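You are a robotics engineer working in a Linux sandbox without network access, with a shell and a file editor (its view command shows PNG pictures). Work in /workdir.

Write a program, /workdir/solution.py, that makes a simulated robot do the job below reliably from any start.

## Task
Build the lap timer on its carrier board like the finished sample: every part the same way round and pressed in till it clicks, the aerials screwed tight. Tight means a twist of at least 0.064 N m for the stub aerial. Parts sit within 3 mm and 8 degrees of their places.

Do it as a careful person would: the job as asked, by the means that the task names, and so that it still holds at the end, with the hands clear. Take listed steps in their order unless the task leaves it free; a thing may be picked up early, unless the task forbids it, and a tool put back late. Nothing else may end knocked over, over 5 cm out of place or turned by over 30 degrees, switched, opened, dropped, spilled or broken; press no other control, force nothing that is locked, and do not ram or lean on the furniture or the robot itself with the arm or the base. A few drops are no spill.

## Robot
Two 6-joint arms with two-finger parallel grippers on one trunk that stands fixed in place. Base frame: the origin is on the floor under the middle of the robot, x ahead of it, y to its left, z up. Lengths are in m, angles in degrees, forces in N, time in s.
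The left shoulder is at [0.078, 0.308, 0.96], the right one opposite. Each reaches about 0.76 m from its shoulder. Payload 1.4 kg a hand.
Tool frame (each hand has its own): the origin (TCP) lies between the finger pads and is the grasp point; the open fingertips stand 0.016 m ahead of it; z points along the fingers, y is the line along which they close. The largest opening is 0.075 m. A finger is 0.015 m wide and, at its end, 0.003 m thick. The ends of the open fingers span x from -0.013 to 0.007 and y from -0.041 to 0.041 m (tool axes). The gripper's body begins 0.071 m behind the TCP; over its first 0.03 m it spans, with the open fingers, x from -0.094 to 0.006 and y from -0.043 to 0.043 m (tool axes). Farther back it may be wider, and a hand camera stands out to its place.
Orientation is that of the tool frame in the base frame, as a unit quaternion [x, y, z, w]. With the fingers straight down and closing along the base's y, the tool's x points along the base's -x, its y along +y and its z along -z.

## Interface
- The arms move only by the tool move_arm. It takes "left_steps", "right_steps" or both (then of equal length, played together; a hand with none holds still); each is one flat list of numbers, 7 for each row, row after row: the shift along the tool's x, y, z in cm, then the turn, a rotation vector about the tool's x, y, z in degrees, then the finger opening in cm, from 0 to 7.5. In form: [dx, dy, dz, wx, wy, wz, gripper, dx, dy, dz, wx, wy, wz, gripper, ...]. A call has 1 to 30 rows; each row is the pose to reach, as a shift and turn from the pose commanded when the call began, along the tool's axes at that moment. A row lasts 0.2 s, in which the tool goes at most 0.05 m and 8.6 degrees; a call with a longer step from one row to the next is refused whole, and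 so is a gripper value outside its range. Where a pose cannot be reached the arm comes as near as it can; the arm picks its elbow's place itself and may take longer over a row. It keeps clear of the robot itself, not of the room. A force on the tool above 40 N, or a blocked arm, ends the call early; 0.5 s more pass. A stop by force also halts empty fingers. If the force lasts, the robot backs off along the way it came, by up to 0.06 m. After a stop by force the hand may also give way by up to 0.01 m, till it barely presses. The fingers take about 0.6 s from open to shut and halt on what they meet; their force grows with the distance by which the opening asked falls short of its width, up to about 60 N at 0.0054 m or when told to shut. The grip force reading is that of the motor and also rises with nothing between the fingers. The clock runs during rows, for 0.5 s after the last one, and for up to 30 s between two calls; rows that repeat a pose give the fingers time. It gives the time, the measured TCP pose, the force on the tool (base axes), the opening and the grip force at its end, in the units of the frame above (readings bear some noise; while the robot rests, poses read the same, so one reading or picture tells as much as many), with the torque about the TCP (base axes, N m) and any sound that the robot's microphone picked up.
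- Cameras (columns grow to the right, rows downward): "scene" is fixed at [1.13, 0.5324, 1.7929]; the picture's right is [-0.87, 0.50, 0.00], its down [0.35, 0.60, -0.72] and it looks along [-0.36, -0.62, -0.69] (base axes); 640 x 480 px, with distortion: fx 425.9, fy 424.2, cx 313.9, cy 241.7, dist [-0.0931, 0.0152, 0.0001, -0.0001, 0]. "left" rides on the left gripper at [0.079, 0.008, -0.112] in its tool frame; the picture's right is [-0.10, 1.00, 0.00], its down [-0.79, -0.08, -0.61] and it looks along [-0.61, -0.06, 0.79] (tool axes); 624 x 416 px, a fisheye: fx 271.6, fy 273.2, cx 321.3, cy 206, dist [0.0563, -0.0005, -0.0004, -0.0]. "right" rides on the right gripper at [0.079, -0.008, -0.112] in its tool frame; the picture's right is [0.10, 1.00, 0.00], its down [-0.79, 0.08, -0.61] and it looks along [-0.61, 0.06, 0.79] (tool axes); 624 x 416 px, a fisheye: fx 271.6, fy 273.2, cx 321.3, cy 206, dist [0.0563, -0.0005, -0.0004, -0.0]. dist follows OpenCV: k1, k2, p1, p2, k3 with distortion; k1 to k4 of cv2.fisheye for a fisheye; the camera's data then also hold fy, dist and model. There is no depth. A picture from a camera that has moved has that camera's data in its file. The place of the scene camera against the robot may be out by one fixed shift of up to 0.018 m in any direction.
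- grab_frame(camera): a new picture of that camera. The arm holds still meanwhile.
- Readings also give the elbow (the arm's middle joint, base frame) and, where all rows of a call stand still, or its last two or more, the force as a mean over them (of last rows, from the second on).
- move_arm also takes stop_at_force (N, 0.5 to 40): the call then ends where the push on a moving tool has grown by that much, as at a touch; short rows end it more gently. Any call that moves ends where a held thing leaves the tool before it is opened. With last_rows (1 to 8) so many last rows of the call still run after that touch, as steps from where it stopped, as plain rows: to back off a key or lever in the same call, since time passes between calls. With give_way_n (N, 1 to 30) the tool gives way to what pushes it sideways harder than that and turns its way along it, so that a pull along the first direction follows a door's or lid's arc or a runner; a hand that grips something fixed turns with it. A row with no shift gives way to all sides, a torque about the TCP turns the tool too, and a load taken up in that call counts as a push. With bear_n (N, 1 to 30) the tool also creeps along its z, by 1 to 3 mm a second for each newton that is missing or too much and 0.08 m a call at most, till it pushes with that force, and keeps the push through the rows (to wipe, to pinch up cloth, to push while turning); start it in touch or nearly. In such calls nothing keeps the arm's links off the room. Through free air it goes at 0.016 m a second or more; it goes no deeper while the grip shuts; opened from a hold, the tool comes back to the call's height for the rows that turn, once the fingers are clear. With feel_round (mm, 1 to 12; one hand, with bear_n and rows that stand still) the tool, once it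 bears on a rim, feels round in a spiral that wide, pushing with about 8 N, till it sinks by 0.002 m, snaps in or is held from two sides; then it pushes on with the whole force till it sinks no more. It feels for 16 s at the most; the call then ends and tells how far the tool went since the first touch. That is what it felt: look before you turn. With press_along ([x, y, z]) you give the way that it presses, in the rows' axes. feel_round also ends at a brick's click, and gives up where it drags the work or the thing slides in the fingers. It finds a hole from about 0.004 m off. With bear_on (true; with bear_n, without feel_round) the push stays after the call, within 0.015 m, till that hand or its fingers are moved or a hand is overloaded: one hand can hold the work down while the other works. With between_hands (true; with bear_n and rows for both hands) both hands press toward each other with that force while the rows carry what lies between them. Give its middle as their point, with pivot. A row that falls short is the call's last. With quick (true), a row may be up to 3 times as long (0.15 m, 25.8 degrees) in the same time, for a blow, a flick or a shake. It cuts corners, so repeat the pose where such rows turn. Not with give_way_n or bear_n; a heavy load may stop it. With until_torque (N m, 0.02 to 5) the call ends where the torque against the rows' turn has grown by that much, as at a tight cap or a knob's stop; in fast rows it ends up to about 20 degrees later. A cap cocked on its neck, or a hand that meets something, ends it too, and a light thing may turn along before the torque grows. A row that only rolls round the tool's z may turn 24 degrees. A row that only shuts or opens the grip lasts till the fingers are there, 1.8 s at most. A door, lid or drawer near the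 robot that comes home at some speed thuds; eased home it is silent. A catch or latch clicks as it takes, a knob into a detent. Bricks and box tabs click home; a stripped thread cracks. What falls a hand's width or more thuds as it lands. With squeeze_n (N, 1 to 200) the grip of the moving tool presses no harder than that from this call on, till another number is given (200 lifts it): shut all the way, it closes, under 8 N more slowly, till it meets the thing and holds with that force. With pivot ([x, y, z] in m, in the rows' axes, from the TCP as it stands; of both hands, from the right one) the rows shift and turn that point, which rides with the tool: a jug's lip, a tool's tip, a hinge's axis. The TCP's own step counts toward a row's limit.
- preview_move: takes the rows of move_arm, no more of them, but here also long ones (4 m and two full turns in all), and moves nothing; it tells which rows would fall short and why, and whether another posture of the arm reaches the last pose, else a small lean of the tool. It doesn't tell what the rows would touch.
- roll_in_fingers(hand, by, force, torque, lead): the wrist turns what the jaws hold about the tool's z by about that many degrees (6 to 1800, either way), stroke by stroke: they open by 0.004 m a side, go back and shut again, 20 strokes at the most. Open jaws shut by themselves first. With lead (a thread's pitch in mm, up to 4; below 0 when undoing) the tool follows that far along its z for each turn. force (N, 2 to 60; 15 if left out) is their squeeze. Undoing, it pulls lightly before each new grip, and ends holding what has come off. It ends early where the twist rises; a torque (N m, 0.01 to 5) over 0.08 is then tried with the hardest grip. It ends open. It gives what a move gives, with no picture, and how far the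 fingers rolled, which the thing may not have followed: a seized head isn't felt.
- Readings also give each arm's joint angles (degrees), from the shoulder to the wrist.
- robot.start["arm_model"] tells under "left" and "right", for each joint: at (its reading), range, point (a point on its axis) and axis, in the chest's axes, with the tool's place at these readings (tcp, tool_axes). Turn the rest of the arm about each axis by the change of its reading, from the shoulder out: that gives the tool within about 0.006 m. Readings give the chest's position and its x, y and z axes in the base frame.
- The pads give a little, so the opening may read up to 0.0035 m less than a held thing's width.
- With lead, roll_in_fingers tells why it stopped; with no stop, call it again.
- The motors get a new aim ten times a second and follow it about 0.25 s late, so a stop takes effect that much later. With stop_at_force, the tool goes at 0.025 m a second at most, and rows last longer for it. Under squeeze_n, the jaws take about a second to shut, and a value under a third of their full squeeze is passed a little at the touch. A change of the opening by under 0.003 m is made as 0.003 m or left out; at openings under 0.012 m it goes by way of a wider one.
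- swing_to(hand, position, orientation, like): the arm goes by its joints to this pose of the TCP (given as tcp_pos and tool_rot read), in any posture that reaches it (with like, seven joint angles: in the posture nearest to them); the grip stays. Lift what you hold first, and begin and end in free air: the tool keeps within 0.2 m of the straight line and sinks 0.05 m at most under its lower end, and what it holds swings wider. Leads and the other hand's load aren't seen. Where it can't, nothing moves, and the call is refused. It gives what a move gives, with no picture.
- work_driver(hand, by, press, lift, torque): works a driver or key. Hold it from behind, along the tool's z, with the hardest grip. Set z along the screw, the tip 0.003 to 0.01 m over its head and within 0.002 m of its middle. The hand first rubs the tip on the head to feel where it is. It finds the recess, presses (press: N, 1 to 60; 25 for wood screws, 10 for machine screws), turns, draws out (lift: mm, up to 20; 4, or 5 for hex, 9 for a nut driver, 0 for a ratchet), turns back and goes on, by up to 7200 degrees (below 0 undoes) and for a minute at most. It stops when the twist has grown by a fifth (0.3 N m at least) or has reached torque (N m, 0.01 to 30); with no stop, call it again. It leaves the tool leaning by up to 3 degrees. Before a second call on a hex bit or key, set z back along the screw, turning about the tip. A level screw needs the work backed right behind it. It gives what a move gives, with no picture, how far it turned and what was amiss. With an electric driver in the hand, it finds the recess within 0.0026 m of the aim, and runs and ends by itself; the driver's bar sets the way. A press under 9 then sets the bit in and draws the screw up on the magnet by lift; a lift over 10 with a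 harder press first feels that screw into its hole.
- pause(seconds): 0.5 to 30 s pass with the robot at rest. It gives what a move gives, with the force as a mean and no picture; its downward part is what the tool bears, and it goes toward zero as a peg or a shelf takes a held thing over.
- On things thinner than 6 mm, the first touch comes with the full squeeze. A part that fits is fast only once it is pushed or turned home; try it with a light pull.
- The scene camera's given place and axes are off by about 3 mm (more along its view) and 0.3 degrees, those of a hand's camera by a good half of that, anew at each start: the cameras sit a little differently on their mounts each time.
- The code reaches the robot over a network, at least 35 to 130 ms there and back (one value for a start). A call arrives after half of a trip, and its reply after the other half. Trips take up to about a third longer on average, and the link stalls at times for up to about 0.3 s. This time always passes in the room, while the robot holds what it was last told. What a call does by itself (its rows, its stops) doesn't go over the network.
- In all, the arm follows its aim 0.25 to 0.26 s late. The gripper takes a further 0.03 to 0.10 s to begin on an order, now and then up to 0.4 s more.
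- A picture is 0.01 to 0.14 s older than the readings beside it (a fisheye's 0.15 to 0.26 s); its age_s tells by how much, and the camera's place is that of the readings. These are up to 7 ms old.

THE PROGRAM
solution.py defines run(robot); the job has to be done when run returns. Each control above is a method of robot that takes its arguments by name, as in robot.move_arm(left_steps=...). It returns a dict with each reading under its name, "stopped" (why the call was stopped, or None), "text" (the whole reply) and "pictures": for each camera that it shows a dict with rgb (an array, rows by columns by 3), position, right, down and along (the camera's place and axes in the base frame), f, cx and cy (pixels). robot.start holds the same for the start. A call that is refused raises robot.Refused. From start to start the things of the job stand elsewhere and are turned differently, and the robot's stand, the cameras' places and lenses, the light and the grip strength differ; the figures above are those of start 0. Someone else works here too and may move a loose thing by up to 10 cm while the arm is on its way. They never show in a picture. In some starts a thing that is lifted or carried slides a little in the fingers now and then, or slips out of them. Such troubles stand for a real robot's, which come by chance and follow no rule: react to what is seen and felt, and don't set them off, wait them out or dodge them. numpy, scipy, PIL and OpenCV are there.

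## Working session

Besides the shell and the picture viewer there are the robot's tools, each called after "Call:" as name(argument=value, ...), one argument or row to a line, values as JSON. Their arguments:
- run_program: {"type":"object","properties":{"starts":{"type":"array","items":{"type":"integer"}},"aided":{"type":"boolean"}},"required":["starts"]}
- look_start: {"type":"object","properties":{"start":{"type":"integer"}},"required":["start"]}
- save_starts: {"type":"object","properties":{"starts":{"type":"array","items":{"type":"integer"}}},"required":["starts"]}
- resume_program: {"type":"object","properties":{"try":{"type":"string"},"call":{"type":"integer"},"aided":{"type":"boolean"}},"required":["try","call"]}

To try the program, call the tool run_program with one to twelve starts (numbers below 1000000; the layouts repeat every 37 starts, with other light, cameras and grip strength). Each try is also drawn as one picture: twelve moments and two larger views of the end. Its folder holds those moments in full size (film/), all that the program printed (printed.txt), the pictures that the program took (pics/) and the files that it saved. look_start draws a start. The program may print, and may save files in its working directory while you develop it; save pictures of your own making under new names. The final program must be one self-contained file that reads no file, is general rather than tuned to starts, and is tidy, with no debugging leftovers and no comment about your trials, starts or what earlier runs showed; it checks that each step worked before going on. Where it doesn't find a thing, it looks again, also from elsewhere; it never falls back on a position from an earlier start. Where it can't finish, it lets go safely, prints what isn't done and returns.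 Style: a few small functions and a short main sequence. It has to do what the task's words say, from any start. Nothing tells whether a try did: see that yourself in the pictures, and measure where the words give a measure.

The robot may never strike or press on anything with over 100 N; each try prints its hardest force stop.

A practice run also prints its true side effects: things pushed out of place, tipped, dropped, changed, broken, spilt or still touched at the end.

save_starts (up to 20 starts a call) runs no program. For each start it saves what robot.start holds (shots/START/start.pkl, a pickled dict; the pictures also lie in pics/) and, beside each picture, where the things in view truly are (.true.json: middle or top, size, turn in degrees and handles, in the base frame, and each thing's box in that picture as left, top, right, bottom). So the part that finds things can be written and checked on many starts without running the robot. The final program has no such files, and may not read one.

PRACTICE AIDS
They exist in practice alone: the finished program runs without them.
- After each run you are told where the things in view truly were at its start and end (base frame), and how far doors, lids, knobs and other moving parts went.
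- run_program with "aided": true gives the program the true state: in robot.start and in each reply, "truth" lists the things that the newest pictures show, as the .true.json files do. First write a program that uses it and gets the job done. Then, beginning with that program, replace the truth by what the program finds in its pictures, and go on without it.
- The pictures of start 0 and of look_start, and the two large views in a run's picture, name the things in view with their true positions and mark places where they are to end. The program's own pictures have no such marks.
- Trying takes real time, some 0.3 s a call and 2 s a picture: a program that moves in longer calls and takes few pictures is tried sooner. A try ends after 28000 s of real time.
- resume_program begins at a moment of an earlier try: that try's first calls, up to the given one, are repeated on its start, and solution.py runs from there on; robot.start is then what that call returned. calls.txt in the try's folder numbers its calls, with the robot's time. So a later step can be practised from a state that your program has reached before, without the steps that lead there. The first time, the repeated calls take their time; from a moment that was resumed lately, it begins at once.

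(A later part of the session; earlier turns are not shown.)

```bash
cd /workdir; cat src/d_*.py
```

```text
# ---------------------------------------------------------------- finding loose parts

PITCH = 1.5  # mm between the samples of a patch
MAP_START, MAP_SIZE = np.array([-340, -800]), (600, 1400)


@dataclass(eq=False)
class Part:
    kind: Kind
    pose: np.ndarray
    quality: float = 1.0

    @property
    def middle(self):
        return put(self.pose, [0, 0, self.kind.size[2] / 2])

    @property
    def solids(self):
        return moved(self.pose, self.kind.solids)


def height_map(solids, ground=None):
    """The height of the solids over each square millimetre."""
    heights = np.full(MAP_SIZE, -200, F32) if ground is None else ground.copy()
    for solid in solids:
        low = np.clip(np.floor(solid.corners.min(0)[:2]) - MAP_START, 0, MAP_SIZE).astype(int)
        high = np.clip(np.ceil(solid.corners.max(0)[:2]) + 1 - MAP_START, 0, MAP_SIZE).astype(int)
        x, y = np.ogrid[low[0]:high[0], low[1]:high[1]]
        top, bottom = np.inf, -np.inf
        for (a, b, c), offset in zip(solid.normals, solid.offsets):
            level = (offset - a * (x + MAP_START[0]) - b * (y + MAP_START[1])) / (c if abs(c) > 1e-6 else 1e-6)
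            top, bottom = (top, np.maximum(bottom, level)) if c < -1e-6 else (np.minimum(top, level), bottom)
        cells = heights[low[0]:high[0], low[1]:high[1]]
        np.maximum(cells, np.where(top >= bottom, top, -200), out=cells)
    return heights


def height_at(heights, points):
    rows, columns = (np.clip(points[..., i] - (MAP_START[i] - .5), 0, MAP_SIZE[i] - 1).astype(int) for i in (0, 1))
    return heights[rows, columns]


def shifted_as_seen(views, solids):
    """The mat or the tray where it truly lies. The top of each is less yellow than the bench."""
    low, high = solids[0].corners.min(0), solids[0].corners.max(0)
    x, y = (np.arange(low[i] - 27, high[i] + 28) for i in (0, 1))
    votes = np.zeros((2, 51))
    for view in views:
        pixels = view.pixel(np.stack(np.broadcast_arrays(x[:, None], y, high[2]), -1)).astype(F32)
        yellow, clear = (cv2.remap(image.astype(F32), pixels, None, cv2.INTER_LINEAR)
                         for image in (tones(blur(view.rgb.astype(F32), 1))[..., 2], view.clear))
        for axis, (image, usable) in enumerate(((yellow, clear), (yellow.T, clear.T))):
            rise = ((image[4:] - image[:-4]).clip(-.08, .08) * usable[4:] * usable[:-4])[:, 40:-40].sum(1)
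            votes[axis] += np.convolve(rise[-51:] - rise[:51], [1, 2, 3, 2, 1], 'same')
    return moved(at(*votes.argmax(1) - 25), solids)


@cache
def rests(kind):
    """The ways in which a part can lie on a level top, the usual ones first."""
    sides = [turn('y', 90) @ turn('z', spin) for spin in ((0,) if kind.round else (0, 90, 180, 270)[:4 // kind.symmetry])]
    ways = [np.eye(4), turn('y', 180), *sides]
    if kind in (CELL, AERIAL):
        ways = [sides[0], ways[0]]
    ways = [way @ at(z=-kind.size[2] / 2) for way in ways]
    return [at(z=-put(way, corners(kind.solids))[:, 2].min()) @ way for way in ways]


def nearest_rest(kind, pose):
    axes = np.s_[2:3] if kind.round else np.s_[0:3]
    return min(rests(kind), key=lambda rest: norm(rest[2, axes] - pose[2, axes]))


def odds(kind, poses):
    """How likely it is that a part lies in this way."""
    return np.where((abs(poses[..., 2, 2] - rests(kind)[0][2, 2]) < .45) | (kind is FUSE), 1, .75)


def support(ground, part):
    """The level on which a part lies, and by how much its highest prop is higher.

    On an edge it lies on the higher level if that bears nearly half of it.
    """
    points = part.kind.bulk @ part.pose[:3, :3].T + part.middle
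    under = np.sort(height_at(ground, points[points[:, 2] < points[:, 2].min() + 3.5]).clip(-32))
    level = under[len(under) * 3 // 5:].mean()
    return level, under[-1] - level


def unlike(seen, colour, darker, brighter):
    """Under 1 where a tone could be this colour in some light."""
    strength = norm(colour[1:]) + 1e-6
    along = seen[..., 1:] @ colour[1:] / strength - strength
    across = seen[..., 1:] @ (colour[:0:-1] * [1, -1]) / strength
    light = seen[..., 0] - colour[0]
    off = np.maximum(np.maximum(-light - darker, light - brighter), 0)
    return (along / (.25 + .45 * strength)) ** 2 + (across / (.25 + .15 * strength)) ** 2 + (off / .45) ** 2


def outlines(kind, turns, plane, steps):
    """A part in each orientation as seen square to a plane: twice the colour's number, plus one if it faces up."""
    to_part = (np.swapaxes(turns[:, :3, :3], 1, 2) @ plane[:3, :3]).astype(F32)
    grid = np.stack(np.broadcast_arrays(steps, steps[:, None], 1), -1).astype(F32)
    shape = (len(turns), len(steps), len(steps))
    depth, face, colours = np.full(shape, np.inf, F32), np.full(shape, -1, np.int8), {}
    for solid in moved(at(z=-kind.size[2] / 2), kind.solids):
        outline = solid.corners @ to_part[..., :2]
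        inside = (steps >= outline.min(1)[..., None]) & (steps <= outline.max(1)[..., None])
        which, row, column = np.nonzero(inside[:, 1, :, None] & inside[:, 0, None])
        normals = (solid.normals @ to_part + 1e-6).astype(F32).T
        slope = normals[2][:, which]
        cuts = (solid.offsets.astype(F32)[:, None] - normals[0][:, which] * grid[row, column, 0]
                - normals[1][:, which] * grid[row, column, 1]) / slope
        entries = np.where(slope < 0, cuts, -np.inf)
        entry = entries.max(0)
        hit = (entry < np.where(slope < 0, np.inf, cuts).min(0)) & (entry < depth[which, row, column])
        numbers = [2 * colours.setdefault(tuple(colour), len(colours)) for colour in solid.colours]
        looks, place = numbers + (turns[:, 2, :3] @ solid.normals.T > .5), (which[hit], row[hit], column[hit])
        depth[place], face[place] = entry[hit], looks[which[hit], entries[:, hit].argmax(0)]
    return face, list(colours)


class Scan:
    """A picture parted into bench and things, in which parts are sought one after the other."""

    def __init__(self, bench, view):
        self.bench, self.view = bench, view
        tops = ([TABLE], bench.mat, bench.tray, [LEDGE])
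        bodies = [(solids, inv(view.camera)) for solids in (*tops, moved(bench.carrier, bench.board()), FIXTURES)]
        drawing = Drawing(view.lens, bodies, np.s_[0:view.lens.size[1], 0:view.lens.size[0]])
        body = drawing.body[drawing.face[:, :, 0]]
        self.points = put(view.camera, np.moveaxis(drawing.rays[..., 0], 0, -1) / (drawing.nearness[..., :1] + 1e-6))
        self.known = view.clear & (grow(np.uint8((body < 0) | (body > 3 + (view.information is not None))), 1) == 0)
        image = blur(view.rgb.astype(F32), .6)
        areas = [(self.known & (body == i), colour) for i, colour in enumerate((WOOD, PINK, PLANK, SLATE))]
        areas = [(area, colour, np.median(image[area], 0)) for area, colour in areas if area.sum() > 300]
        gain = np.average([usual / colour for _, colour, usual in areas] + [np.ones(3)], 0,
                          [area.sum() * (colour != SLATE) for area, colour, _ in areas] + [1])
        self.tones = tones(image / gain)
        unlike_board = (((self.tones - tones(mean4(drawing.colours[drawing.face]))) / [1, .4, .4]) ** 2).sum(2)
        unlike_board = cv2.morphologyEx(unlike_board.astype(F32).clip(0, 1), cv2.MORPH_OPEN, np.ones((5, 5)))
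        self.taken, self.on_carrier = np.zeros(body.shape, F32), grow(np.uint8(body == 4), 2) > 0
        self.thing = self.known * np.where(self.on_carrier, unlike_board, F32(1))
        for area, _, usual in areas:
            near = grow(np.uint8(area), 4) > 0
            self.thing[near] = np.minimum(self.thing, self.unlike_top(area, tones(usual / gain)))[near]

    def unlike_top(self, area, usual):
        """How much each pixel differs from this top as it looks nearby, in glare or in shade."""
        shaded = unlike(self.tones, usual, .5, .2) * 4
        plain = area * (shaded < .6)
        for _ in range(5):
            weight = (plain * area).astype(F32)
            local = (blur(self.tones * weight[..., None], 5) + usual * 1e-3) / (blur(weight, 5) + 1e-3)[..., None]
            differs = (((self.tones - local) / [.28, .16, .2]) ** 2).sum(2)
            plain = (differs < .3) | (shaded < .3)
        return np.minimum(np.minimum(differs, shaded), 1)

    def patch(self, point):
        """Samples the picture on a plane through the point that faces the camera."""
        self.plane = facing(self.view.camera, point)
        steps = np.arange(-36, 37) * PITCH
        grid = put(self.plane, np.stack(np.broadcast_arrays(steps, steps[:, None], 0), -1))
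        pixels = self.view.pixel(grid).astype(F32)
        seen, thing, known, taken = (cv2.remap(image.astype(F32), pixels, None, cv2.INTER_LINEAR)
                                     for image in (self.tones, self.thing, self.known, self.taken))
        self.sample, self.gains = (seen, thing, known, taken), {}

    def gain(self, colour, upward):
        """What each sample of the patch says for a face of this colour."""
        if (colour, upward) not in self.gains:
            seen, thing, known, taken = self.sample
            misfit = np.minimum(unlike(seen, tones(np.multiply(colour, 1 if upward else SIDE_LIGHT)), .2, .2), 1)
            self.gains[colour, upward] = (thing - .8 * misfit) * known * (1 - taken) - .3 * taken - .05 * (1 - known)
        return self.gains[colour, upward]

    def match(self, kind, turns, reach):
        """For each of a part's orientations its best score in the patch, its shift there and its area."""
        half = int(norm(kind.size) / 2 / PITCH)
        reach = min(reach, 36 - half)
        steps = np.arange(-half, half + 1) * PITCH
        face, looks = outlines(kind, turns, self.plane, steps)
        scores, edge = 0, 36 - half - reach
        for index in np.unique(face)[1:]:
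            gain = self.gain(looks[index // 2], index % 2)[edge:73 - edge, edge:73 - edge].astype(F32)
            used = (face == index).any(0)
            shifted = np.lib.stride_tricks.sliding_window_view(gain, (2 * reach + 1,) * 2)[used]
            scores = scores + (face[:, used] == index).astype(F32) @ shifted.reshape(len(shifted), -1)
        shifts = (np.stack(np.divmod(scores.argmax(1), 2 * reach + 1)[::-1], 1) - reach) * PITCH
        return scores.max(1), shifts, (face >= 0).sum((1, 2))

    def rest_on_ground(self, kind, attitude, point):
        """The part as it lies on the ground, on the line of sight through a point."""
        eye, rise = origin(self.view.camera), nearest_rest(kind, attitude)[2] @ [0, 0, kind.size[2] / 2, 1]
        level = height_at(self.bench.ground, point + kind.bulk).max(initial=-32)
        for _ in range(3):
            point = eye + (point - eye) * (level + rise - eye[2]) / (point[2] - eye[2])
            part = Part(kind, at(*point) @ attitude @ at(z=-kind.size[2] / 2))
            level = support(self.bench.ground, part)[0]
        return part

    def guesses(self, kind):
        """The likeliest few, distinct ways in which a part may lie in the patch: (score, kind, orientation, point)."""
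        yaws = turn('z', np.arange(0, 360, 20))
        ways = [frame(way[:3, :3], (0, 0, 0)) for way in rests(kind)]
        turns = [(yaws[:len(yaws) // kind.symmetry + 1] if abs(way[2, 2]) > .5 else yaws) @ way for way in ways]
        turns = np.concatenate(turns)
        scores, shifts, _ = self.match(kind, turns, 12 if max(kind.size) > 30 else 8)
        scores = scores * odds(kind, turns)
        for _ in range(min(4, len(turns) // 6)):
            best = scores.argmax()
            yield scores[best], kind, turns[best], put(self.plane, [*shifts[best], 0])
            scores[norm(gap(turns[best], turns), axis=1) < 50] = 0

    def polish(self, kind, attitude, point):
        """Turns a guess to its best score, and tilts it where it may lie tilted. Gives the score and the part."""
        part = self.rest_on_ground(kind, attitude, point)
        self.patch(part.middle)
        axes, up = 'z' if self.bench.lies_level(part) else 'zxy', attitude[2, :3]
        for size in (16, 10, 10, 6, 3):
            turns = np.array([attitude] + [turn(axis, size * way) @ attitude for axis in axes for way in (1, -1)])
            scores, shifts, areas = self.match(kind, turns, 3)
            tilts = np.degrees(np.arccos(np.clip(turns[:, 2, :3] @ up, -1, 1)))
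            scores = scores - areas * (.015 * (tilts > 1) + .0012 * tilts)
            best = scores.argmax()
            attitude = turns[best]
        part = self.rest_on_ground(kind, attitude, put(self.plane, [*shifts[best], 0]))
        part.quality = scores[best] / areas[best]
        return scores[best], part

    def best_part(self, point, kinds):
        """The part that best explains the picture round a point. One that was seen there before gets a hearing too."""
        self.patch(point)
        guesses = sorted((guess for kind in kinds for guess in self.guesses(kind)), key=lambda guess: -guess[0])
        earlier = [(np.inf, part.kind, frame(part.pose[:3, :3], (0, 0, 0)), part.middle)
                   for part in self.bench.loose if part.kind in kinds and norm(part.middle - point) < max(part.kind.size) * .6]
        best, best_merit = None, 5
        for rough, *guess in earlier + guesses[:12]:
            if rough > max(.7 * best_merit, 12):
                score, part = self.polish(*guess)
                score = score * odds(part.kind, part.pose)
                if score > best_merit and part.quality > .2:
                    match = self.bench.refine(self.view, part, 3 + 5 * (rough == np.inf))
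                    merit = score * max(match, 0) ** 2
                    part.quality = part.quality * match + .1 * (rough == np.inf and match > .7)
                    if merit > best_merit and match > .55:
                        best, best_merit = part, merit
        return best

    def parts(self, kinds, centre, radius):
        """All parts of these kinds that lie within the radius."""
        x, y = self.points[..., 0], self.points[..., 1]
        open_ground = (np.hypot(x - centre[0], y - centre[1]) < radius) & (x < 130) & (y > -640) & (y < 380)
        on_carrier = (abs(centre - origin(self.bench.carrier))[:2] < [85, 125]).all()
        open_ground &= on_carrier | ~self.on_carrier
        sigma = 4.5 * self.view.lens.focal[0] / norm(centre - origin(self.view.camera))
        earlier = np.zeros_like(self.thing)
        for part in self.bench.loose:
            cv2.circle(earlier, self.view.pixel(part.middle).round().astype(int), 2, .45, -1)
        found = []
        for _ in range(30):
            heat = np.maximum(blur(self.thing * (1 - self.taken), sigma), earlier * (1 - self.taken)) * open_ground
            peak = np.unravel_index(heat.argmax(), heat.shape)
            if heat[peak] < .4:
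                break
            sight = self.points[peak] - origin(self.view.camera)
            part = self.best_part(self.points[peak] + sight * 7 / sight[2], kinds)
            if part and part.quality > .3:
                outline = cv2.convexHull(self.view.pixel(corners(part.solids)).round().astype(np.int32))
                cv2.fillConvexPoly(self.taken, outline, 1)
                found.append(part)
                if self.taken[peak]:
                    continue
            open_ground &= norm(self.points - self.points[peak], axis=-1) > 9
        return found
```

```bash
cd /workdir; cat src/e_*.py
```

```text
# ---------------------------------------------------------------- the arms

DOWN = turn('y', 180)
WRIST = np.array([-44, 0, -166.3])
UPPER_ARM, FOREARM, ELBOW_KINK = 264.0, np.hypot(245, 60), np.degrees(np.arctan2(60, 245))
LIMITS = np.array([(-100, 75), (-60, 117), (ELBOW_KINK + 5, 170), (-87.5, 87.5), (3, 177), (-117.5, 117.5)]).T
STIFFNESS = np.array([80, 80, 80, 10, 10, 10]) * 1e3  # N mm per radian
FRICTION, RUN_UP = .27, 1.0  # how far a joint lags in its direction of motion, and the way that brings this about
LONGEST_PUSH = 300  # how far a command may lie beyond the hand
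TRUNK = np.array([(97, 0, -125, 1), (-95, 0, -85, 1)]), (170, 215)  # two points of the hand and the least x for each
PARKED = np.array([-50, 5, 100, 70, 90, 0.])

# Unknowns of an arm: six joint offsets, the camera's shift and turn on its mount, three joints' sag, two links' lengths.
ERROR_SPREAD = np.r_[1.2, [2] * 5, 1.2, 1.2, 1.7, [.15] * 3, .4, .7, 2, 4, 4]
USUAL_SAG = np.array([0, 1.8, 7.5])


def forward(side, joints, longer=(0, 0)):
    q = np.moveaxis(joints, -1, 0)
    return (at(60, 300 * side, 960) @ turn('z', -side * q[0]) @ at(20) @ turn('y', q[1]) @ at(z=UPPER_ARM + longer[0])
            @ turn('y', q[2] - 90 - ELBOW_KINK) @ at(FOREARM + longer[1]) @ turn('y', q[3] - 90 + ELBOW_KINK) @ at(z=-74)
            @ turn('x', side * (q[4] - 90)) @ turn('z', side * q[5]) @ DOWN @ at(*-WRIST))


def inverse(side, pose, longer=(0, 0)):
    """The joints for a pose in the base frame, and how much farther the arm could stretch."""
    upper, fore = UPPER_ARM + longer[0], FOREARM + longer[1]
    x, y, z = np.moveaxis(origin(pose) + pose[..., :3, :3] @ WRIST - [60, 300 * side, 960], -1, 0)
    heading = np.degrees(np.arctan2(y, x))
    hand = turn('z', -heading) @ pose @ DOWN
    pitch = np.arctan2(hand[..., 0, 2], hand[..., 2, 2])
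    lean, roll = -np.arcsin(np.clip(hand[..., 1, 2], -1, 1)), np.arctan2(hand[..., 1, 0], hand[..., 1, 1])
    out, up = np.hypot(x, y) - 20 + 74 * np.sin(pitch), z + 74 * np.cos(pitch)
    bend = np.arccos(np.clip((out ** 2 + up ** 2 - upper ** 2 - fore ** 2) / (2 * upper * fore), -1, .996))
    shoulder = np.degrees(np.arctan2(out, up) - np.arctan2(fore * np.sin(bend), upper + fore * np.cos(bend)))
    elbow = np.degrees(bend) + ELBOW_KINK
    joints = np.stack([-side * heading, shoulder, elbow, np.degrees(pitch) - shoulder - elbow + 180,
                       90 + side * np.degrees(lean), side * np.degrees(roll)], -1)
    return joints, upper + fore - np.hypot(out, up)


def misreading(joints, errors):
    """By how much the joints truly stand off their readings."""
    upper, fore, hand = np.moveaxis(np.radians(np.cumsum(joints[..., 1:4], -1)), -1, 0)
    wrist_load = .1 * np.sin(hand)
    elbow_load = wrist_load + .454 * np.sin(fore - np.radians(ELBOW_KINK))
    loads = np.stack([elbow_load + .792 * np.sin(upper), elbow_load, wrist_load], -1)
    offsets = errors[:6] + np.zeros_like(joints)
    offsets[..., 1:4] += (USUAL_SAG + errors[12:15]) * loads
    return offsets


def pointing(point, yaw=0.0, pitch=0.0):
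    """A hand pose with level jaws: straight down, leant forward by pitch, then turned by yaw."""
    return at(*point) @ turn('z', yaw) @ turn('y', -np.asarray(pitch)) @ DOWN


def hull_points(opening):
    """Points all over the hand's surface and its camera."""
    points = [(x, y, z) for x, z in ((95, -96), (97, -130), (60, -96), (35, -85), (8, -71), (20, -150), (-50, -150))
              for y in (-24, -12, 0, 12, 24)]
    depths = np.r_[16, 13, 9, 4, -4, -13, -25, -38, -48, -71]
    for side in (1, -1):
        rings = finger_rings(opening, side).reshape(len(FINGER), -1)
        rings = np.stack([np.interp(-depths, -FINGER[:, 0], column) for column in rings.T], 1).reshape(-1, 4, 3)
        points += [*rings.reshape(-1, 3), *(rings[:, 1] + rings[:, 2]) / 2, *(rings[:2, 0] + rings[:2, 3]) / 2]
    return np.array(points, float)


class Arm:
    """One arm with its camera. It is moved by true poses; what it is told makes up for its known errors."""

    def __init__(self, rig, name, side):
        self.rig, self.name, self.side = rig, name, side
        self.lens = Lens(rig.robot.start['pictures'][name])
        self.errors = np.zeros(len(ERROR_SPREAD))
        self.tcp_sightings = []
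        self.opening = 75.0
        self.load, self.heard = np.zeros((0, 3)), ''
        self.note(rig.robot.start)
        self.aim, self.lag, self.stopped = self.joints, np.zeros(6), None

    def note(self, reply):
        axes = Rotation.from_quat(reply[self.name + '_tool_rot']).as_matrix()
        self.joints = inverse(self.side, frame(axes, np.multiply(reply[self.name + '_tcp_pos'], 1e3)))[0]
        self.width = reply[self.name + '_grip_width'] * 1e3
        self.heard += str(reply.get('heard') or '')
        self.rig.time = reply['time']

    def mount(self, errors):
        nominal = at(78.9, 7.7 * self.side, -112.3) @ turn('z', 90 + 5.6 * self.side) @ turn('x', -37.75)
        return nominal @ step(errors[6:12])

    def pose_at(self, joints):
        return self.rig.base @ forward(self.side, joints + misreading(joints, self.errors), self.errors[15:])

    @property
    def pose(self):
        return self.pose_at(self.joints)

    def solve(self, pose):
        """The joints to tell for a pose, or for the nearest one within reach."""
        joints = inverse(self.side, inv(self.rig.base) @ pose, self.errors[15:])[0]
        return np.clip(joints - misreading(joints - misreading(joints, self.errors), self.errors), *LIMITS)

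    def slack(self, poses):
        """How far poses are from the arm's limits, in degrees, with 2 mm of reach counted as one."""
        poses = inv(self.rig.base) @ poses
        joints, stretch = inverse(self.side, poses, self.errors[15:])
        joints = joints - misreading(joints, self.errors)
        room = np.minimum(stretch, (poses[..., 0, :] @ TRUNK[0].T - TRUNK[1]).min(-1))
        return np.minimum(np.minimum(joints - LIMITS[0], LIMITS[1] - joints).min(-1), room / 2)

    def rows(self, start, path, stride, swing=8.0):
        """Spaces rows along a path of joints, by at most so many mm and degrees."""
        path = np.vstack([start, path])
        path = np.linspace(path[:-1], path[1:], 6, axis=1).reshape(-1, 6)
        poses = forward(self.side, path)
        steps = gap(poses[:-1], poses[1:])
        effort = np.r_[0, np.cumsum(np.maximum(norm(steps[:, :3], axis=1) / stride, norm(steps[:, 3:], axis=1) / swing))]
        marks = np.linspace(0, effort[-1], int(effort[-1]) + 2)[1:]
        return np.stack([np.interp(marks, effort, column) for column in path.T], 1)

    def send(self, rows, **options):
        """Plays rows of joints."""
        for chunk in np.array_split(rows, (len(rows) + 29) // 30):
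            steps = gap(forward(self.side, self.aim), forward(self.side, chunk))
            steps = np.c_[steps[:, :3] / 10, steps[:, 3:], np.full(len(chunk), self.opening / 10)]
            reply = self.rig.robot.move_arm(**{self.name + '_steps': steps.ravel().tolist()}, **options)
            self.note(reply)
            self.aim, self.stopped = chunk[-1], reply['stopped']
            if self.stopped or any('out of reach' in key for key in reply):
                self.renew()
                break

    def renew(self):
        """Commands the pose in which the hand is, as the command is not known after a stop."""
        self.aim = np.clip(self.joints, *LIMITS)
        pose = forward(self.side, self.aim)
        with suppress(self.rig.robot.Refused):
            self.note(self.rig.robot.swing_to(
                hand=self.name, position=(origin(pose) / 1e3).tolist(), like=np.insert(self.aim, 2, 0).tolist(),
                orientation=Rotation.from_matrix(pose[:3, :3]).as_quat().tolist()))

    def play(self, path, stride=40.0, swing=8.0, rest=1, **options):
        rows = self.rows(self.aim, path, stride, swing)
        self.send(np.vstack([rows, *[rows[-1]] * rest]), **options)

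    def sweep(self, commands, counts):
        """Goes through the commands in so many rows each. An arm that strains counts as blocked where a call ends."""
        ends = np.vstack([self.aim, commands])
        self.send(np.vstack([np.linspace(a, b, max(count, len(self.rows(a, b, 45))) + 1)[1:]
                             for a, b, count in zip(ends, ends[1:], counts)]))

    def line(self, start, end):
        change = gap(start, end)
        shares = np.linspace(0, 1, 13)[1:]
        return self.solve(np.array([start @ step(change * share) for share in shares]))

    def go(self, *poses, **options):
        """Moves through the poses in straight lines."""
        poses = [self.pose_at(self.aim), *poses]
        self.play(np.vstack([self.line(a, b) for a, b in zip(poses, poses[1:])]), **options)

    def lower(self, pose, height, touching=False):
        """Comes straight down to a pose, and learns by how much the joints lag there. Gives the shift that is left.

        A run-up makes every joint arrive from a known side, so that its friction acts alike each time.
        """
        path = self.solve(at(z=np.linspace(height, 0, 5)) @ pose)
        way = np.sign(path[-1] - path[0] + .1)
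        path = np.clip(path + self.lag + way * FRICTION, *LIMITS)
        run_up = np.clip(path[0] - way * (RUN_UP - way * (path[-1] - path[0])).clip(0), *LIMITS)
        self.send(np.vstack([self.rows(self.aim, path[0], 15), run_up, run_up, self.rows(run_up, path, 7), path[-1]]))
        miss = origin(pose) - origin(self.pose)
        if not touching and np.abs(miss).max() < 5:
            self.lag = np.clip(self.lag + self.solve(pose) - self.joints, -1.5, 1.5)
        return miss

    def hover(self, pose):
        """Travels to a pose in free air and comes down to it as it will come down to the work below."""
        self.travel(at(z=12) @ pose, rest=0)
        self.lag = np.zeros(6)
        self.lower(pose, 12)

    def lift(self, height, stride=15):
        self.go(at(z=height) @ self.pose, stride=stride)

    def raised(self, poses):
        """The poses, lifted till the hand and its load clear all that stands on the bench."""
        points = np.r_[hull_points(self.width), self.load] @ np.swapaxes(poses[:, :3, :3], 1, 2) + origin(poses)[:, None]
        need = (height_at(self.rig.skyline, points) - points[..., 2]).max(1)
        return at(z=maximum_filter1d(need, 5).clip(0)) @ poses

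    def rise(self, stride=20):
        self.go(*self.raised(self.pose[None]), stride=stride, rest=0)

    def travel(self, pose, **options):
        """Goes up, across by the joints and down to a pose."""
        for _ in range(3):
            start, goal = self.pose_at(self.aim), self.solve(pose)
            across = self.raised(self.pose_at(np.linspace(self.aim, goal, 25)))
            self.play(np.vstack([self.line(start, across[0]), self.solve(across), self.line(across[-1], pose)]), **options)
            if self.stopped or np.abs(self.aim - goal).max() < 4:
                break
        if self.stopped:
            raise Trouble('the %s arm was stopped on its way' % self.name)

    def park(self):
        if np.abs(self.aim - PARKED).max() > 3:
            self.travel(self.pose_at(PARKED), stride=48, rest=0)

    def grip(self, opening, **options):
        self.opening = opening
        self.play(self.aim, **options)

    def pushing(self, pose, point, force):
        """The command with which the soft joints, held in a pose, push on a point with a force."""
        joints = self.solve(pose)
        changes = self.pose_at(joints + np.eye(6) * 1e-3) @ inv(self.pose_at(joints))
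        torques = (changes[:, :3] @ np.r_[point, 1] - point) @ force / np.radians(1e-3)
        commands = np.clip(joints + np.degrees(torques / STIFFNESS) * np.linspace(0, 1, 60)[:, None],
                           LIMITS[0] - [0, 0, 4, 0, 0, 0], LIMITS[1])
        ahead = norm(origin(forward(self.side, commands)) - origin(forward(self.side, joints)), axis=1)
        return commands[ahead < LONGEST_PUSH][-1]

    def look(self):
        reply = self.rig.robot.grab_frame(camera=self.name)
        picture = reply['pictures'][self.name]
        self.heard += str(reply.get('heard') or '')
        left, _, right = np.linalg.svd(np.stack([picture['right'], picture['down'], picture['along']], 1))
        camera = frame(left @ right, np.multiply(picture['position'], 1e3))
        self.joints = inverse(self.side, camera @ inv(self.mount(np.zeros(12))))[0]
        mount = self.mount(self.errors)
        return View(picture['rgb'], self.lens, self.pose @ mount, mount, self.width, self.joints)

    def viewpoint(self, point, distance, yaws=(0, 20, -20), steepest=-10):
        """An easy pose from which the point shows well clear of the fingers."""
        shoulder = put(self.rig.base, [60, 300 * self.side, 960])
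        heading = np.degrees(np.arctan2(*(point - shoulder)[1::-1]))
        pitch, yaw = (a.ravel() for a in np.meshgrid(np.arange(steepest, 56, 4), yaws))
        mount = self.mount(self.errors)
        poses = pointing(point, heading + yaw, pitch) @ at(*-put(mount @ turn('x', 19), [0, 0, distance]))
        return self.raised(poses[[np.argmin(pitch + np.abs(yaw) / 5 + 9 * np.maximum(8 - self.slack(poses), 0))]])[0]


def locate_carrier(picture):
    """The base frame in the carrier's, roughly, from the green board and the pink mat in the scene picture."""
    xs, ys = np.arange(200, 900, 2), np.arange(-800, 600, 2)
    ground = np.stack(np.broadcast_arrays(xs[:, None], ys, CARRIER_HEIGHT), -1) / 1e3 - picture['position']
    seen = ground.reshape(-1, 3) @ np.stack([picture['right'], picture['down'], picture['along']], 1)
    matrix = np.array([[picture['f'], 0, picture['cx']], [0, picture['fy'], picture['cy']], [0, 0, 1]])
    pixels = cv2.projectPoints(seen, np.zeros(3), np.zeros(3), matrix, np.array(picture['dist'], float))[0]
    top = cv2.remap(picture['rgb'], pixels.reshape(len(xs), len(ys), 2).astype(F32), None, cv2.INTER_LINEAR) + F32(8)
    red, green, blue = np.moveaxis(top, -1, 0)

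    def count(mask, length, width):
        return cv2.boxFilter(mask.astype(F32), -1, (width // 2, length // 2), normalize=False)

    board, mat = (green > 1.12 * blue) & (green > 1.02 * red), (red > 1.15 * green) & (blue > green)
    score = 2 * count(board, 140, 220) - count(board, 170, 250) + np.roll(count(mat, 126, 280), (36, 144), (0, 1)) / 2
    row, column = np.unravel_index(score.argmax(), score.shape)
    return at(-xs[row], -ys[column], -CARRIER_HEIGHT)


class Rig:
    """Both arms and where the robot stands against the carrier."""

    def __init__(self, robot):
        self.robot, self.time = robot, 0.0
        self.base = locate_carrier(robot.start['pictures']['scene'])
        self.arms = Arm(self, 'right', -1), Arm(self, 'left', 1)
        self.sightings = {arm: [] for arm in self.arms}
        self.skyline = np.full(MAP_SIZE, 80, F32)

    def use(self, arm):
        for other in self.arms:
            if other is not arm:
                other.park()

    def arm_near(self, point):
        return self.arms[int(put(inv(self.base), point)[1] > 0)]

    def learn(self, arm, view, information):
        """Fits the robot's stand and the arms' errors to all the camera poses that the carrier has shown."""
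        weights = np.linalg.cholesky(inv(inv(information + np.eye(6) * 1e-4) + inv(spread(.9, .9, .9, .3, .3, .3)))).T
        self.sightings[arm].append((view.joints, inv(view.camera), weights))

        def unpack(x):
            return turn('z', x[2]) @ at(x[0], x[1], -CARRIER_HEIGHT), np.split(x[3:], 2)

        def misses(x):
            (base, both), terms = unpack(x), [x[2:3] / .25]
            for a, errors in zip(self.arms, both):
                terms.append(errors / ERROR_SPREAD)
                if self.sightings[a]:
                    joints, boards, trust = map(np.array, zip(*self.sightings[a]))
                    cameras = base @ forward(a.side, joints + misreading(joints, errors), errors[15:]) @ a.mount(errors)
                    terms.append((trust @ gap(np.eye(4), cameras @ boards)[..., None]).ravel())
                    terms.append((origin(inv(a.mount(errors))) - np.median(a.tcp_sightings, 0)) / [.15, .3, .8])
            return np.concatenate(terms)

        yaw = gap(np.eye(4), self.base)[5]
        x = np.r_[origin(turn('z', -yaw) @ self.base)[:2], yaw, self.arms[0].errors, self.arms[1].errors]
        x = least_squares(misses, x, method='lm').x
        self.base, (self.arms[0].errors, self.arms[1].errors) = unpack(x)

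    def calibrate(self, arm):
        """Looks at the carrier from several sides to learn the arm's errors."""
        self.use(arm)
        for y, distance, yaws, steepest in ((20, 250, [0], 5), (0, 200, [-45, -30], 10), (40, 190, [40, 25], 20),
                                            (30, 185, [0], 42), (50, 220, [-20, 20], -10)):
            arm.travel(arm.viewpoint(np.array([-10, y * arm.side, 0]), distance, np.multiply(yaws, arm.side), steepest))
            view = arm.look()
            arm.tcp_sightings.append(finger_offset(view, arm.mount(np.zeros(12))))
            information = register(view, CARRIER, reaches=(12,) if self.sightings[arm] else (50, 12), doubt=20)
            if information is not None:
                self.learn(arm, view, information)
        if len(self.sightings[arm]) < 2:
            raise Trouble('the %s hand did not find the carrier board' % arm.name)
```

```bash
cd /workdir; cat src/f_*.py src/g_*.py
```

```text
# ---------------------------------------------------------------- planning how to take and put a part

PLAY = 9       # how much wider than a part the jaws open
REGRASP = 7    # the cost of setting a part down and taking it anew
BLOCKED = 30   # the cost of having to clear another part away


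@dataclass
class Grasp:
    """The hand's pose in a part's frame, the part's width between the jaws and what speaks against it; or arrays."""
    pose: np.ndarray
    width: np.ndarray
    cost: np.ndarray


@cache
def grasps(kind):
    ways = []
    for depth, cost in ((1.2, 12), (2.5, 2), (4, 1.25), (6.5, .8)):
        pads = at(z=depth - FINGER[0, 0])
        for spin in range(0, 360 // kind.symmetry, 15 if kind.round else 90):
            ways += [(turn('z', spin) @ pointing((0, 0, hold), 0, angle) @ pads, kind.size[1 - spin // 90 % 2], cost)
                     for hold in kind.holds for angle in range(-180, 180, 5)]
        if kind in (CELL, AERIAL):
            ways += [(at(z=kind.size[2] / 2) @ turn('x', way) @ pads, kind.size[2], cost + 3) for way in (90, -90)]
    poses, widths, costs = map(np.array, zip(*ways))
    if kind is BUZZER:  # its square plug shows only from the side
        costs = costs + 8 * (poses[:, 2, 0] + .3).clip(0)
    return Grasp(poses, widths, costs)


def hand_points(hands, width):
    """Points on hands that open and shut round this width, lowered by a margin that grows toward the wrist."""
    shut = hull_points(width)
    points = np.r_[hull_points(width + PLAY), shut[shut[:, 2] > 0]].astype(F32)
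    placed = points @ np.swapaxes(hands[:, :3, :3], 1, 2).astype(F32) + origin(hands)[:, None].astype(F32)
    placed[..., 2] -= np.interp(-points[:, 2], [-13, 40, 95], [.3, 2, 5])
    return placed


class Terrain:
    """What is in a hand's way: fixed things forbid a pose, loose ones and a narrow miss make it dearer."""

    def __init__(self, fixed, loose):
        self.heights = height_map([solid for part in loose for solid in part.solids], fixed)
        self.layers = np.dstack([grow(fixed, 2)] + [grow(self.heights, margin) for margin in (2, 4, 7, 11)])

    def cost(self, hands, width):
        points = hand_points(hands, width)
        depths = (height_at(self.layers, points) - points[..., 2:]).max(1)
        return np.where(depths[:, 0] > 3, np.inf, (depths / 1.5).clip(0, [2, 1, 1, 1, 1]) @ [10, BLOCKED, 4, 1.5, .5])

    def free_spots(self, radius, reserved):
        """The roomiest level spot near the front in each stretch of the bench."""
        heights = self.heights
        uneven = (grow(heights, 1) + grow(-heights, 1) > .5) | (heights < BENCH - 1) | (heights > 3) | reserved
        room = cv2.distanceTransform(np.uint8(~uneven), cv2.DIST_L2, 5) - radius
        x, y = np.indices(MAP_SIZE) + MAP_START[:, None, None]
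        merit = np.where((room > 4) & (x < 30) & ((x < -75) | (abs(y) > 115)), room.clip(0, 22) - x / 8, -np.inf)
        spots = []
        for middle in range(-420, 300, 85):
            stretch = np.s_[:, middle - 35 - MAP_START[1]:middle + 35 - MAP_START[1]]
            best = np.unravel_index(merit[stretch].argmax(), merit[stretch].shape)
            if merit[stretch][best] > -np.inf:
                spots.append([array[stretch][best] for array in (x, y, heights)])
        return spots


class Planner:
    """Finds the cheapest way for a part to its seat, by way of free spots on the bench if need be.

    Without a seat the way ends on any free spot.
    """

    def __init__(self, bench, kind, seat, without, reserved=False):
        self.bench, self.kind, self.seat, self.reserved = bench, kind, seat, reserved
        self.arms, self.grasps = bench.rig.arms, grasps(kind)
        self.twins = turn('z', np.arange(kind.symmetry) * 360 / kind.symmetry)
        fixed, loose = bench.ground, [part for part in bench.loose if part not in without]
        self.terrain = Terrain(fixed, loose)
        self.direct = np.full((len(self.arms), len(self.grasps.cost)), np.inf)
        if seat is not None:
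            seated = moved(seat, kind.solids)
            own_bay = grow(height_map(seated), 6) > -100
            self.at_seat = Terrain(np.where(own_bay, F32(corners(seated)[:, 2].min() + kind.floor), fixed), loose)
            self.direct = np.array([self.seating(arm, self.grasps).min(0) for arm in self.arms])

    def costs(self, arm, poses, grasp, terrain, lean=.65):
        """What holding the part costs, by its pose, by its turns that look alike and by the grasp."""
        twins = poses[:, None] @ self.twins
        upward = np.einsum('pti,gij->jptg', twins[..., 2, :3].astype(F32), grasp.pose[:, :3, :3].astype(F32))
        place = np.array(np.nonzero((abs(upward[1]) < lean) & (upward[2] < -.1) & (upward[0] < .7)))
        hands = twins[place[0], place[1]] @ grasp.pose[place[2]]
        slack = arm.slack(hands)
        place, hands, slack = place[:, slack > 1], hands[slack > 1], slack[slack > 1]
        pitched, leant = hands[:, 2, 0] ** 2, hands[:, 2, 1] ** 2
        cost = 3 * pitched + 20 * (pitched - .6).clip(0) + 12 * leant + 4 * (1 - slack / 14).clip(0) ** 2
        for width in np.unique(grasp.width):
            these = np.flatnonzero(grasp.width[place[2]] == width)
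            for chunk in np.array_split(these, len(these) // 3000 + 1):
                cost[chunk] += terrain.cost(hands[chunk], width)
        for failed in self.bench.failures:
            cost += 5 * np.exp(-(((hands - failed)[:, :3] / [.6, .6, .6, 25]) ** 2).sum((1, 2)))
        table = np.full(upward.shape[1:], np.inf, F32)
        table[tuple(place)] = cost
        return table

    def seating(self, arm, grasp):
        by_the_ends = abs(grasp.pose[:, 2, 1]) > .5
        costs = self.costs(arm, self.seat[None], grasp, self.at_seat)[0] + np.where(by_the_ends, np.inf, 0)
        if self.kind is AERIAL:  # the hand needs room to turn it clockwise
            worst = np.maximum.accumulate([np.roll(costs, turns, 0) for turns in range(9)])
            costs = worst[2] + 1.5 * (worst[3:] > costs + 6).sum(0)
        return costs

    @cached_property
    def stages(self):
        """The poses in which the part may be set down, what the way on from each costs, and that for each grasp."""
        kind, poses, risks = self.kind, [], []
        for spot in self.terrain.free_spots(max(kind.size) / 2 + 4, self.reserved):
            for rest in rests(kind):
                if rest[2, 2] > -.5 and not (kind is CELL and rest[2, 2] > .5):
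                    yaws = range(0, 360 // (kind.symmetry if rest[2, 2] > .5 else 1), 30)
                    poses += [at(*spot) @ turn('z', yaw) @ rest for yaw in yaws]
                    risks += [0 if np.allclose(rest, rests(kind)[0]) or kind is FUSE else 5] * len(yaws)
        poses = np.array(poses).reshape(-1, 4, 4)
        holding = np.array([self.costs(arm, poses, self.grasps, self.terrain, .1).min(1) for arm in self.arms])
        onward, by_grasp = np.add(risks, REGRASP), self.direct
        for _ in range(3):
            if self.seat is not None:
                best = np.minimum(self.direct, by_grasp) + self.grasps.cost
                onward = np.add(risks, REGRASP) + (holding + best[:, None]).min((0, 2))
            by_grasp = (holding + onward[:, None]).min(1, initial=np.inf)
        return poses, onward, by_grasp

    def first_step(self, part):
        """The arm that takes the part, its grasp with the cost of the whole way, and whether it is to be fitted so."""
        taking = np.array([self.costs(arm, part.pose[None], self.grasps, self.terrain)[0] for arm in self.arms])
        sure_of_tilt = self.kind.round or self.bench.lies_level(part)
        totals, fits = taking + self.grasps.cost + np.where(sure_of_tilt, self.direct[:, None], np.inf), True
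        if totals.min() >= self.direct.min() + REGRASP + 4:
            staged = taking + self.grasps.cost + self.stages[2][:, None]
            totals, fits = (staged, False) if staged.min() < totals.min() else (totals, True)
        arm, twin, index = np.unravel_index(totals.argmin(), totals.shape)
        return self.arms[arm], Grasp(self.twins[twin] @ self.grasps.pose[index], self.grasps.width[index], totals.min()), fits

    def best_seat(self, arm, pose, width):
        """The turn on its seat that suits a part in this grasp best, or None if the grasp is of no use there."""
        costs = self.seating(arm, Grasp(pose[None], np.array([width]), 0))[:, 0]
        return self.twins[costs.argmin()] if costs.min() < self.direct.min() + 25 else None

    def best_stage(self, arm, pose, width):
        """Where a part is best set down from a grasp, or None."""
        poses, onward, _ = self.stages
        costs = self.costs(arm, poses, Grasp(pose[None], np.array([width]), 0), self.terrain, .25)[..., 0]
        costs = costs + np.minimum(onward, 200)[:, None]
        if costs.min(initial=np.inf) < np.inf:
            stage, twin = np.unravel_index(costs.argmin(), costs.shape)
            return poses[stage] @ self.twins[twin]
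# ---------------------------------------------------------------- keeping track of the bench

RIGHT_STATIONS = ((-10, -170), (-90, -90), (-90, -230), (-90, -370), (-70, -510))
LEFT_STATIONS = ((-110, 30), (-90, 160), (-80, 280), (10, 230))
ALL_STATIONS = [(x, y) for x in (-110, 10) for y in range(-545, 380, 115)]
ANGLES = (((0, 20, -20), -10), ((40, 25), 10), ((-40, -25), 10), ((0, 20, -20), 30))  # yaws and least pitch of a look


class Bench:
    """What the robot knows of the loose parts, the fitted ones and all that stands about."""

    def __init__(self, rig):
        self.rig, self.loose, self.fitted = rig, [], []
        self.mat, self.tray, self.carrier = MAT, TRAY, np.eye(4)  # fitted parts' poses are given on the carrier
        self.failures = []  # hand poses with which a step went wrong
        self.missed = []  # parts that were not where they seemed to be
        self.furniture = self.ground = height_map([TABLE, LEDGE, *FIXTURES])

    def board(self):
        return CARRIER + [solid for part in self.fitted for solid in part.solids]

    def update(self):
        """Renews the heights of what is fixed and of the room that a travelling hand must keep."""
        self.ground = height_map(self.mat + self.tray + moved(self.carrier, self.board()), self.furniture)
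        heights = height_map([solid for part in self.loose for solid in part.solids], self.ground)
        self.rig.skyline = cv2.dilate(heights.clip(22), np.ones((51, 51))) + 20

    def seats_left(self, kind):
        return len(kind.seats) - sum(part.kind is kind for part in self.fitted)

    def loose_of(self, kind):
        return [part for part in self.loose if part.kind is kind]

    def lies_level(self, part):
        return support(self.ground, part)[1] < .5 and (part.kind.symmetry > 1 or part.pose[2, 2] > .5)

    def look(self, arm, held=()):
        """A picture, placed by the carrier where that is near. Follows the carrier if it has slid."""
        view = arm.look()
        read, others = view.camera, [(part.kind.solids, inv(self.carrier) @ part.pose) for part in held]
        distance = norm((origin(view.tool) - origin(self.carrier))[:2] / [1.3, 1])
        for reaches in ((16,), (45, 12))[:int(distance < 180) + int(distance < 110)]:
            view.camera = inv(self.carrier) @ read
            view.information = register(view, self.board(), others, reaches)
            if view.information is not None:
                x, y, _, _, _, yaw = gap(np.eye(4), read @ inv(view.camera))
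                slid = gap(self.carrier, at(x, y) @ turn('z', yaw))
                if distance < 110 and norm(slid * [1, 1, 0, 0, 0, 2]) > 8:
                    self.carrier = at(x, y) @ turn('z', yaw)
                view.camera = self.carrier @ view.camera
                return view
        view.camera = read
        return view

    def look_at(self, arm, point, distance, angle=0):
        self.rig.use(arm)
        arm.opening = 75
        arm.travel(arm.viewpoint(point, distance, *ANGLES[angle % len(ANGLES)]))
        return self.look(arm)

    def scan(self, view, centre, radius):
        """Renews the loose parts round a point from a picture. Gives those that it shows."""
        self.update()
        found = Scan(self, view).parts([kind for kind in KINDS if self.seats_left(kind)], centre, radius)
        for known, doubted in ((self.fitted, 2), (self.missed, .5 * (radius > 60))):
            found = [new for new in found if new.quality > doubted
                     or all(part.kind is not new.kind or norm(part.middle - new.middle) > 20 for part in known)]
        found = [part for part in found if view.shows(part.solids)]
        self.loose = found + [old for old in self.loose if all(norm(old.middle - new.middle) > 13 for new in found)
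                              and not (norm((old.middle - centre)[:2]) < radius - 12 and view.shows(old.solids))]
        self.update()
        return found

    def survey(self, arm):
        """Looks over the arm's half of the bench."""
        points = [np.array([x, y, 0.]) for x, y in (LEFT_STATIONS if arm.side > 0 else RIGHT_STATIONS)]
        views = [self.look_at(arm, point, 250) for point in points]
        for view in views:
            if view.information is None:
                view.information = register(view, SAMPLE, doubt=10)
            if view.information is not None:
                self.rig.learn(arm, view, view.information)
        if arm.side > 0:
            self.tray = shifted_as_seen(views[1:], TRAY)
        else:
            self.mat = shifted_as_seen(views[1:], MAT)
        for view, point in zip(views, points):
            self.scan(view, point, 125)

    def search(self, kind, angle):
        """Looks all over the bench till a part of this kind turns up; first where one is likeliest."""
        lost = [part.middle[:2] for part in self.missed if part.kind is kind] or [np.array([-100, 250])]
        surplus = [part for part in self.loose if len(self.loose_of(part.kind)) > self.seats_left(part.kind)]
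        looks = [(*part.middle[:2], 170, 60) for part in sorted(surplus, key=lambda part: part.quality)]
        looks += [(*point, 240, 125) for point in sorted(ALL_STATIONS, key=lambda point: norm(point - lost[-1]))]
        for x, y, distance, radius in looks:
            point = np.array([x, y, 0.])
            self.scan(self.look_at(self.rig.arm_near(point), point, distance, angle), point, radius)
            if self.loose_of(kind):
                return
        raise Missing('no loose %s was found' % kind.name)

    def spot(self, part, arm, angle):
        """The part as a close look shows it now. If it has gone, a wider look follows."""
        centre, angle = part.middle, 3 - angle if part.kind is BUZZER else angle
        found = [new for new in self.scan(self.look_at(arm, centre, 170, angle), centre, 60) if new.kind is part.kind]
        if found:
            return min(found, key=lambda new: norm(new.middle - centre))
        self.loose = [other for other in self.loose if other is not part]
        self.scan(self.look_at(arm, centre, 250, angle + 1), centre, 125)
        self.missed.append(part)
        raise Trouble('the %s is not where it was' % part.kind.name)

    def locate(self, view, part, guess, prior, reach):
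        """Fits a part to a picture near its last pose. Gives how well it matches, and the pose."""
        near = [(other.kind.solids, other.pose) for other in self.loose
                if other is not part and 13 < norm(other.middle - part.middle) < 70]
        things = [(self.board(), self.carrier), *near]
        scenery = things + [([TABLE, LEDGE, BIN, *self.mat, *self.tray], np.eye(4))]
        start = likeness(view, part.kind.solids, part.pose, scenery, reach)[1]
        pose = align(view, part.kind.solids, start, guess, prior, things)[0]
        spins = np.arange(-45, 45, 5) if part.kind is BUZZER else np.zeros(1)  # only its small plug shows its turn
        matches = [likeness(view, part.kind.solids, pose @ turn('z', spin), scenery)[0] for spin in spins]
        best = np.argmax(matches - np.abs(spins) * 1e-4)
        return matches[best], pose @ turn('z', spins[best])

    def refine(self, view, part, reach):
        """Fits a loose part to a picture, as far as the ground leaves it free. Gives how well it matches."""
        height = .7 + support(self.ground, part)[1] * .4
        tilt, axes = .7 if self.lies_level(part) else 5, inv(part.pose) @ at(*part.middle)
        match, part.pose = self.locate(view, part, part.pose, spread(4, 4, height, tilt, tilt, 10, pose=axes), reach)
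        return match
```

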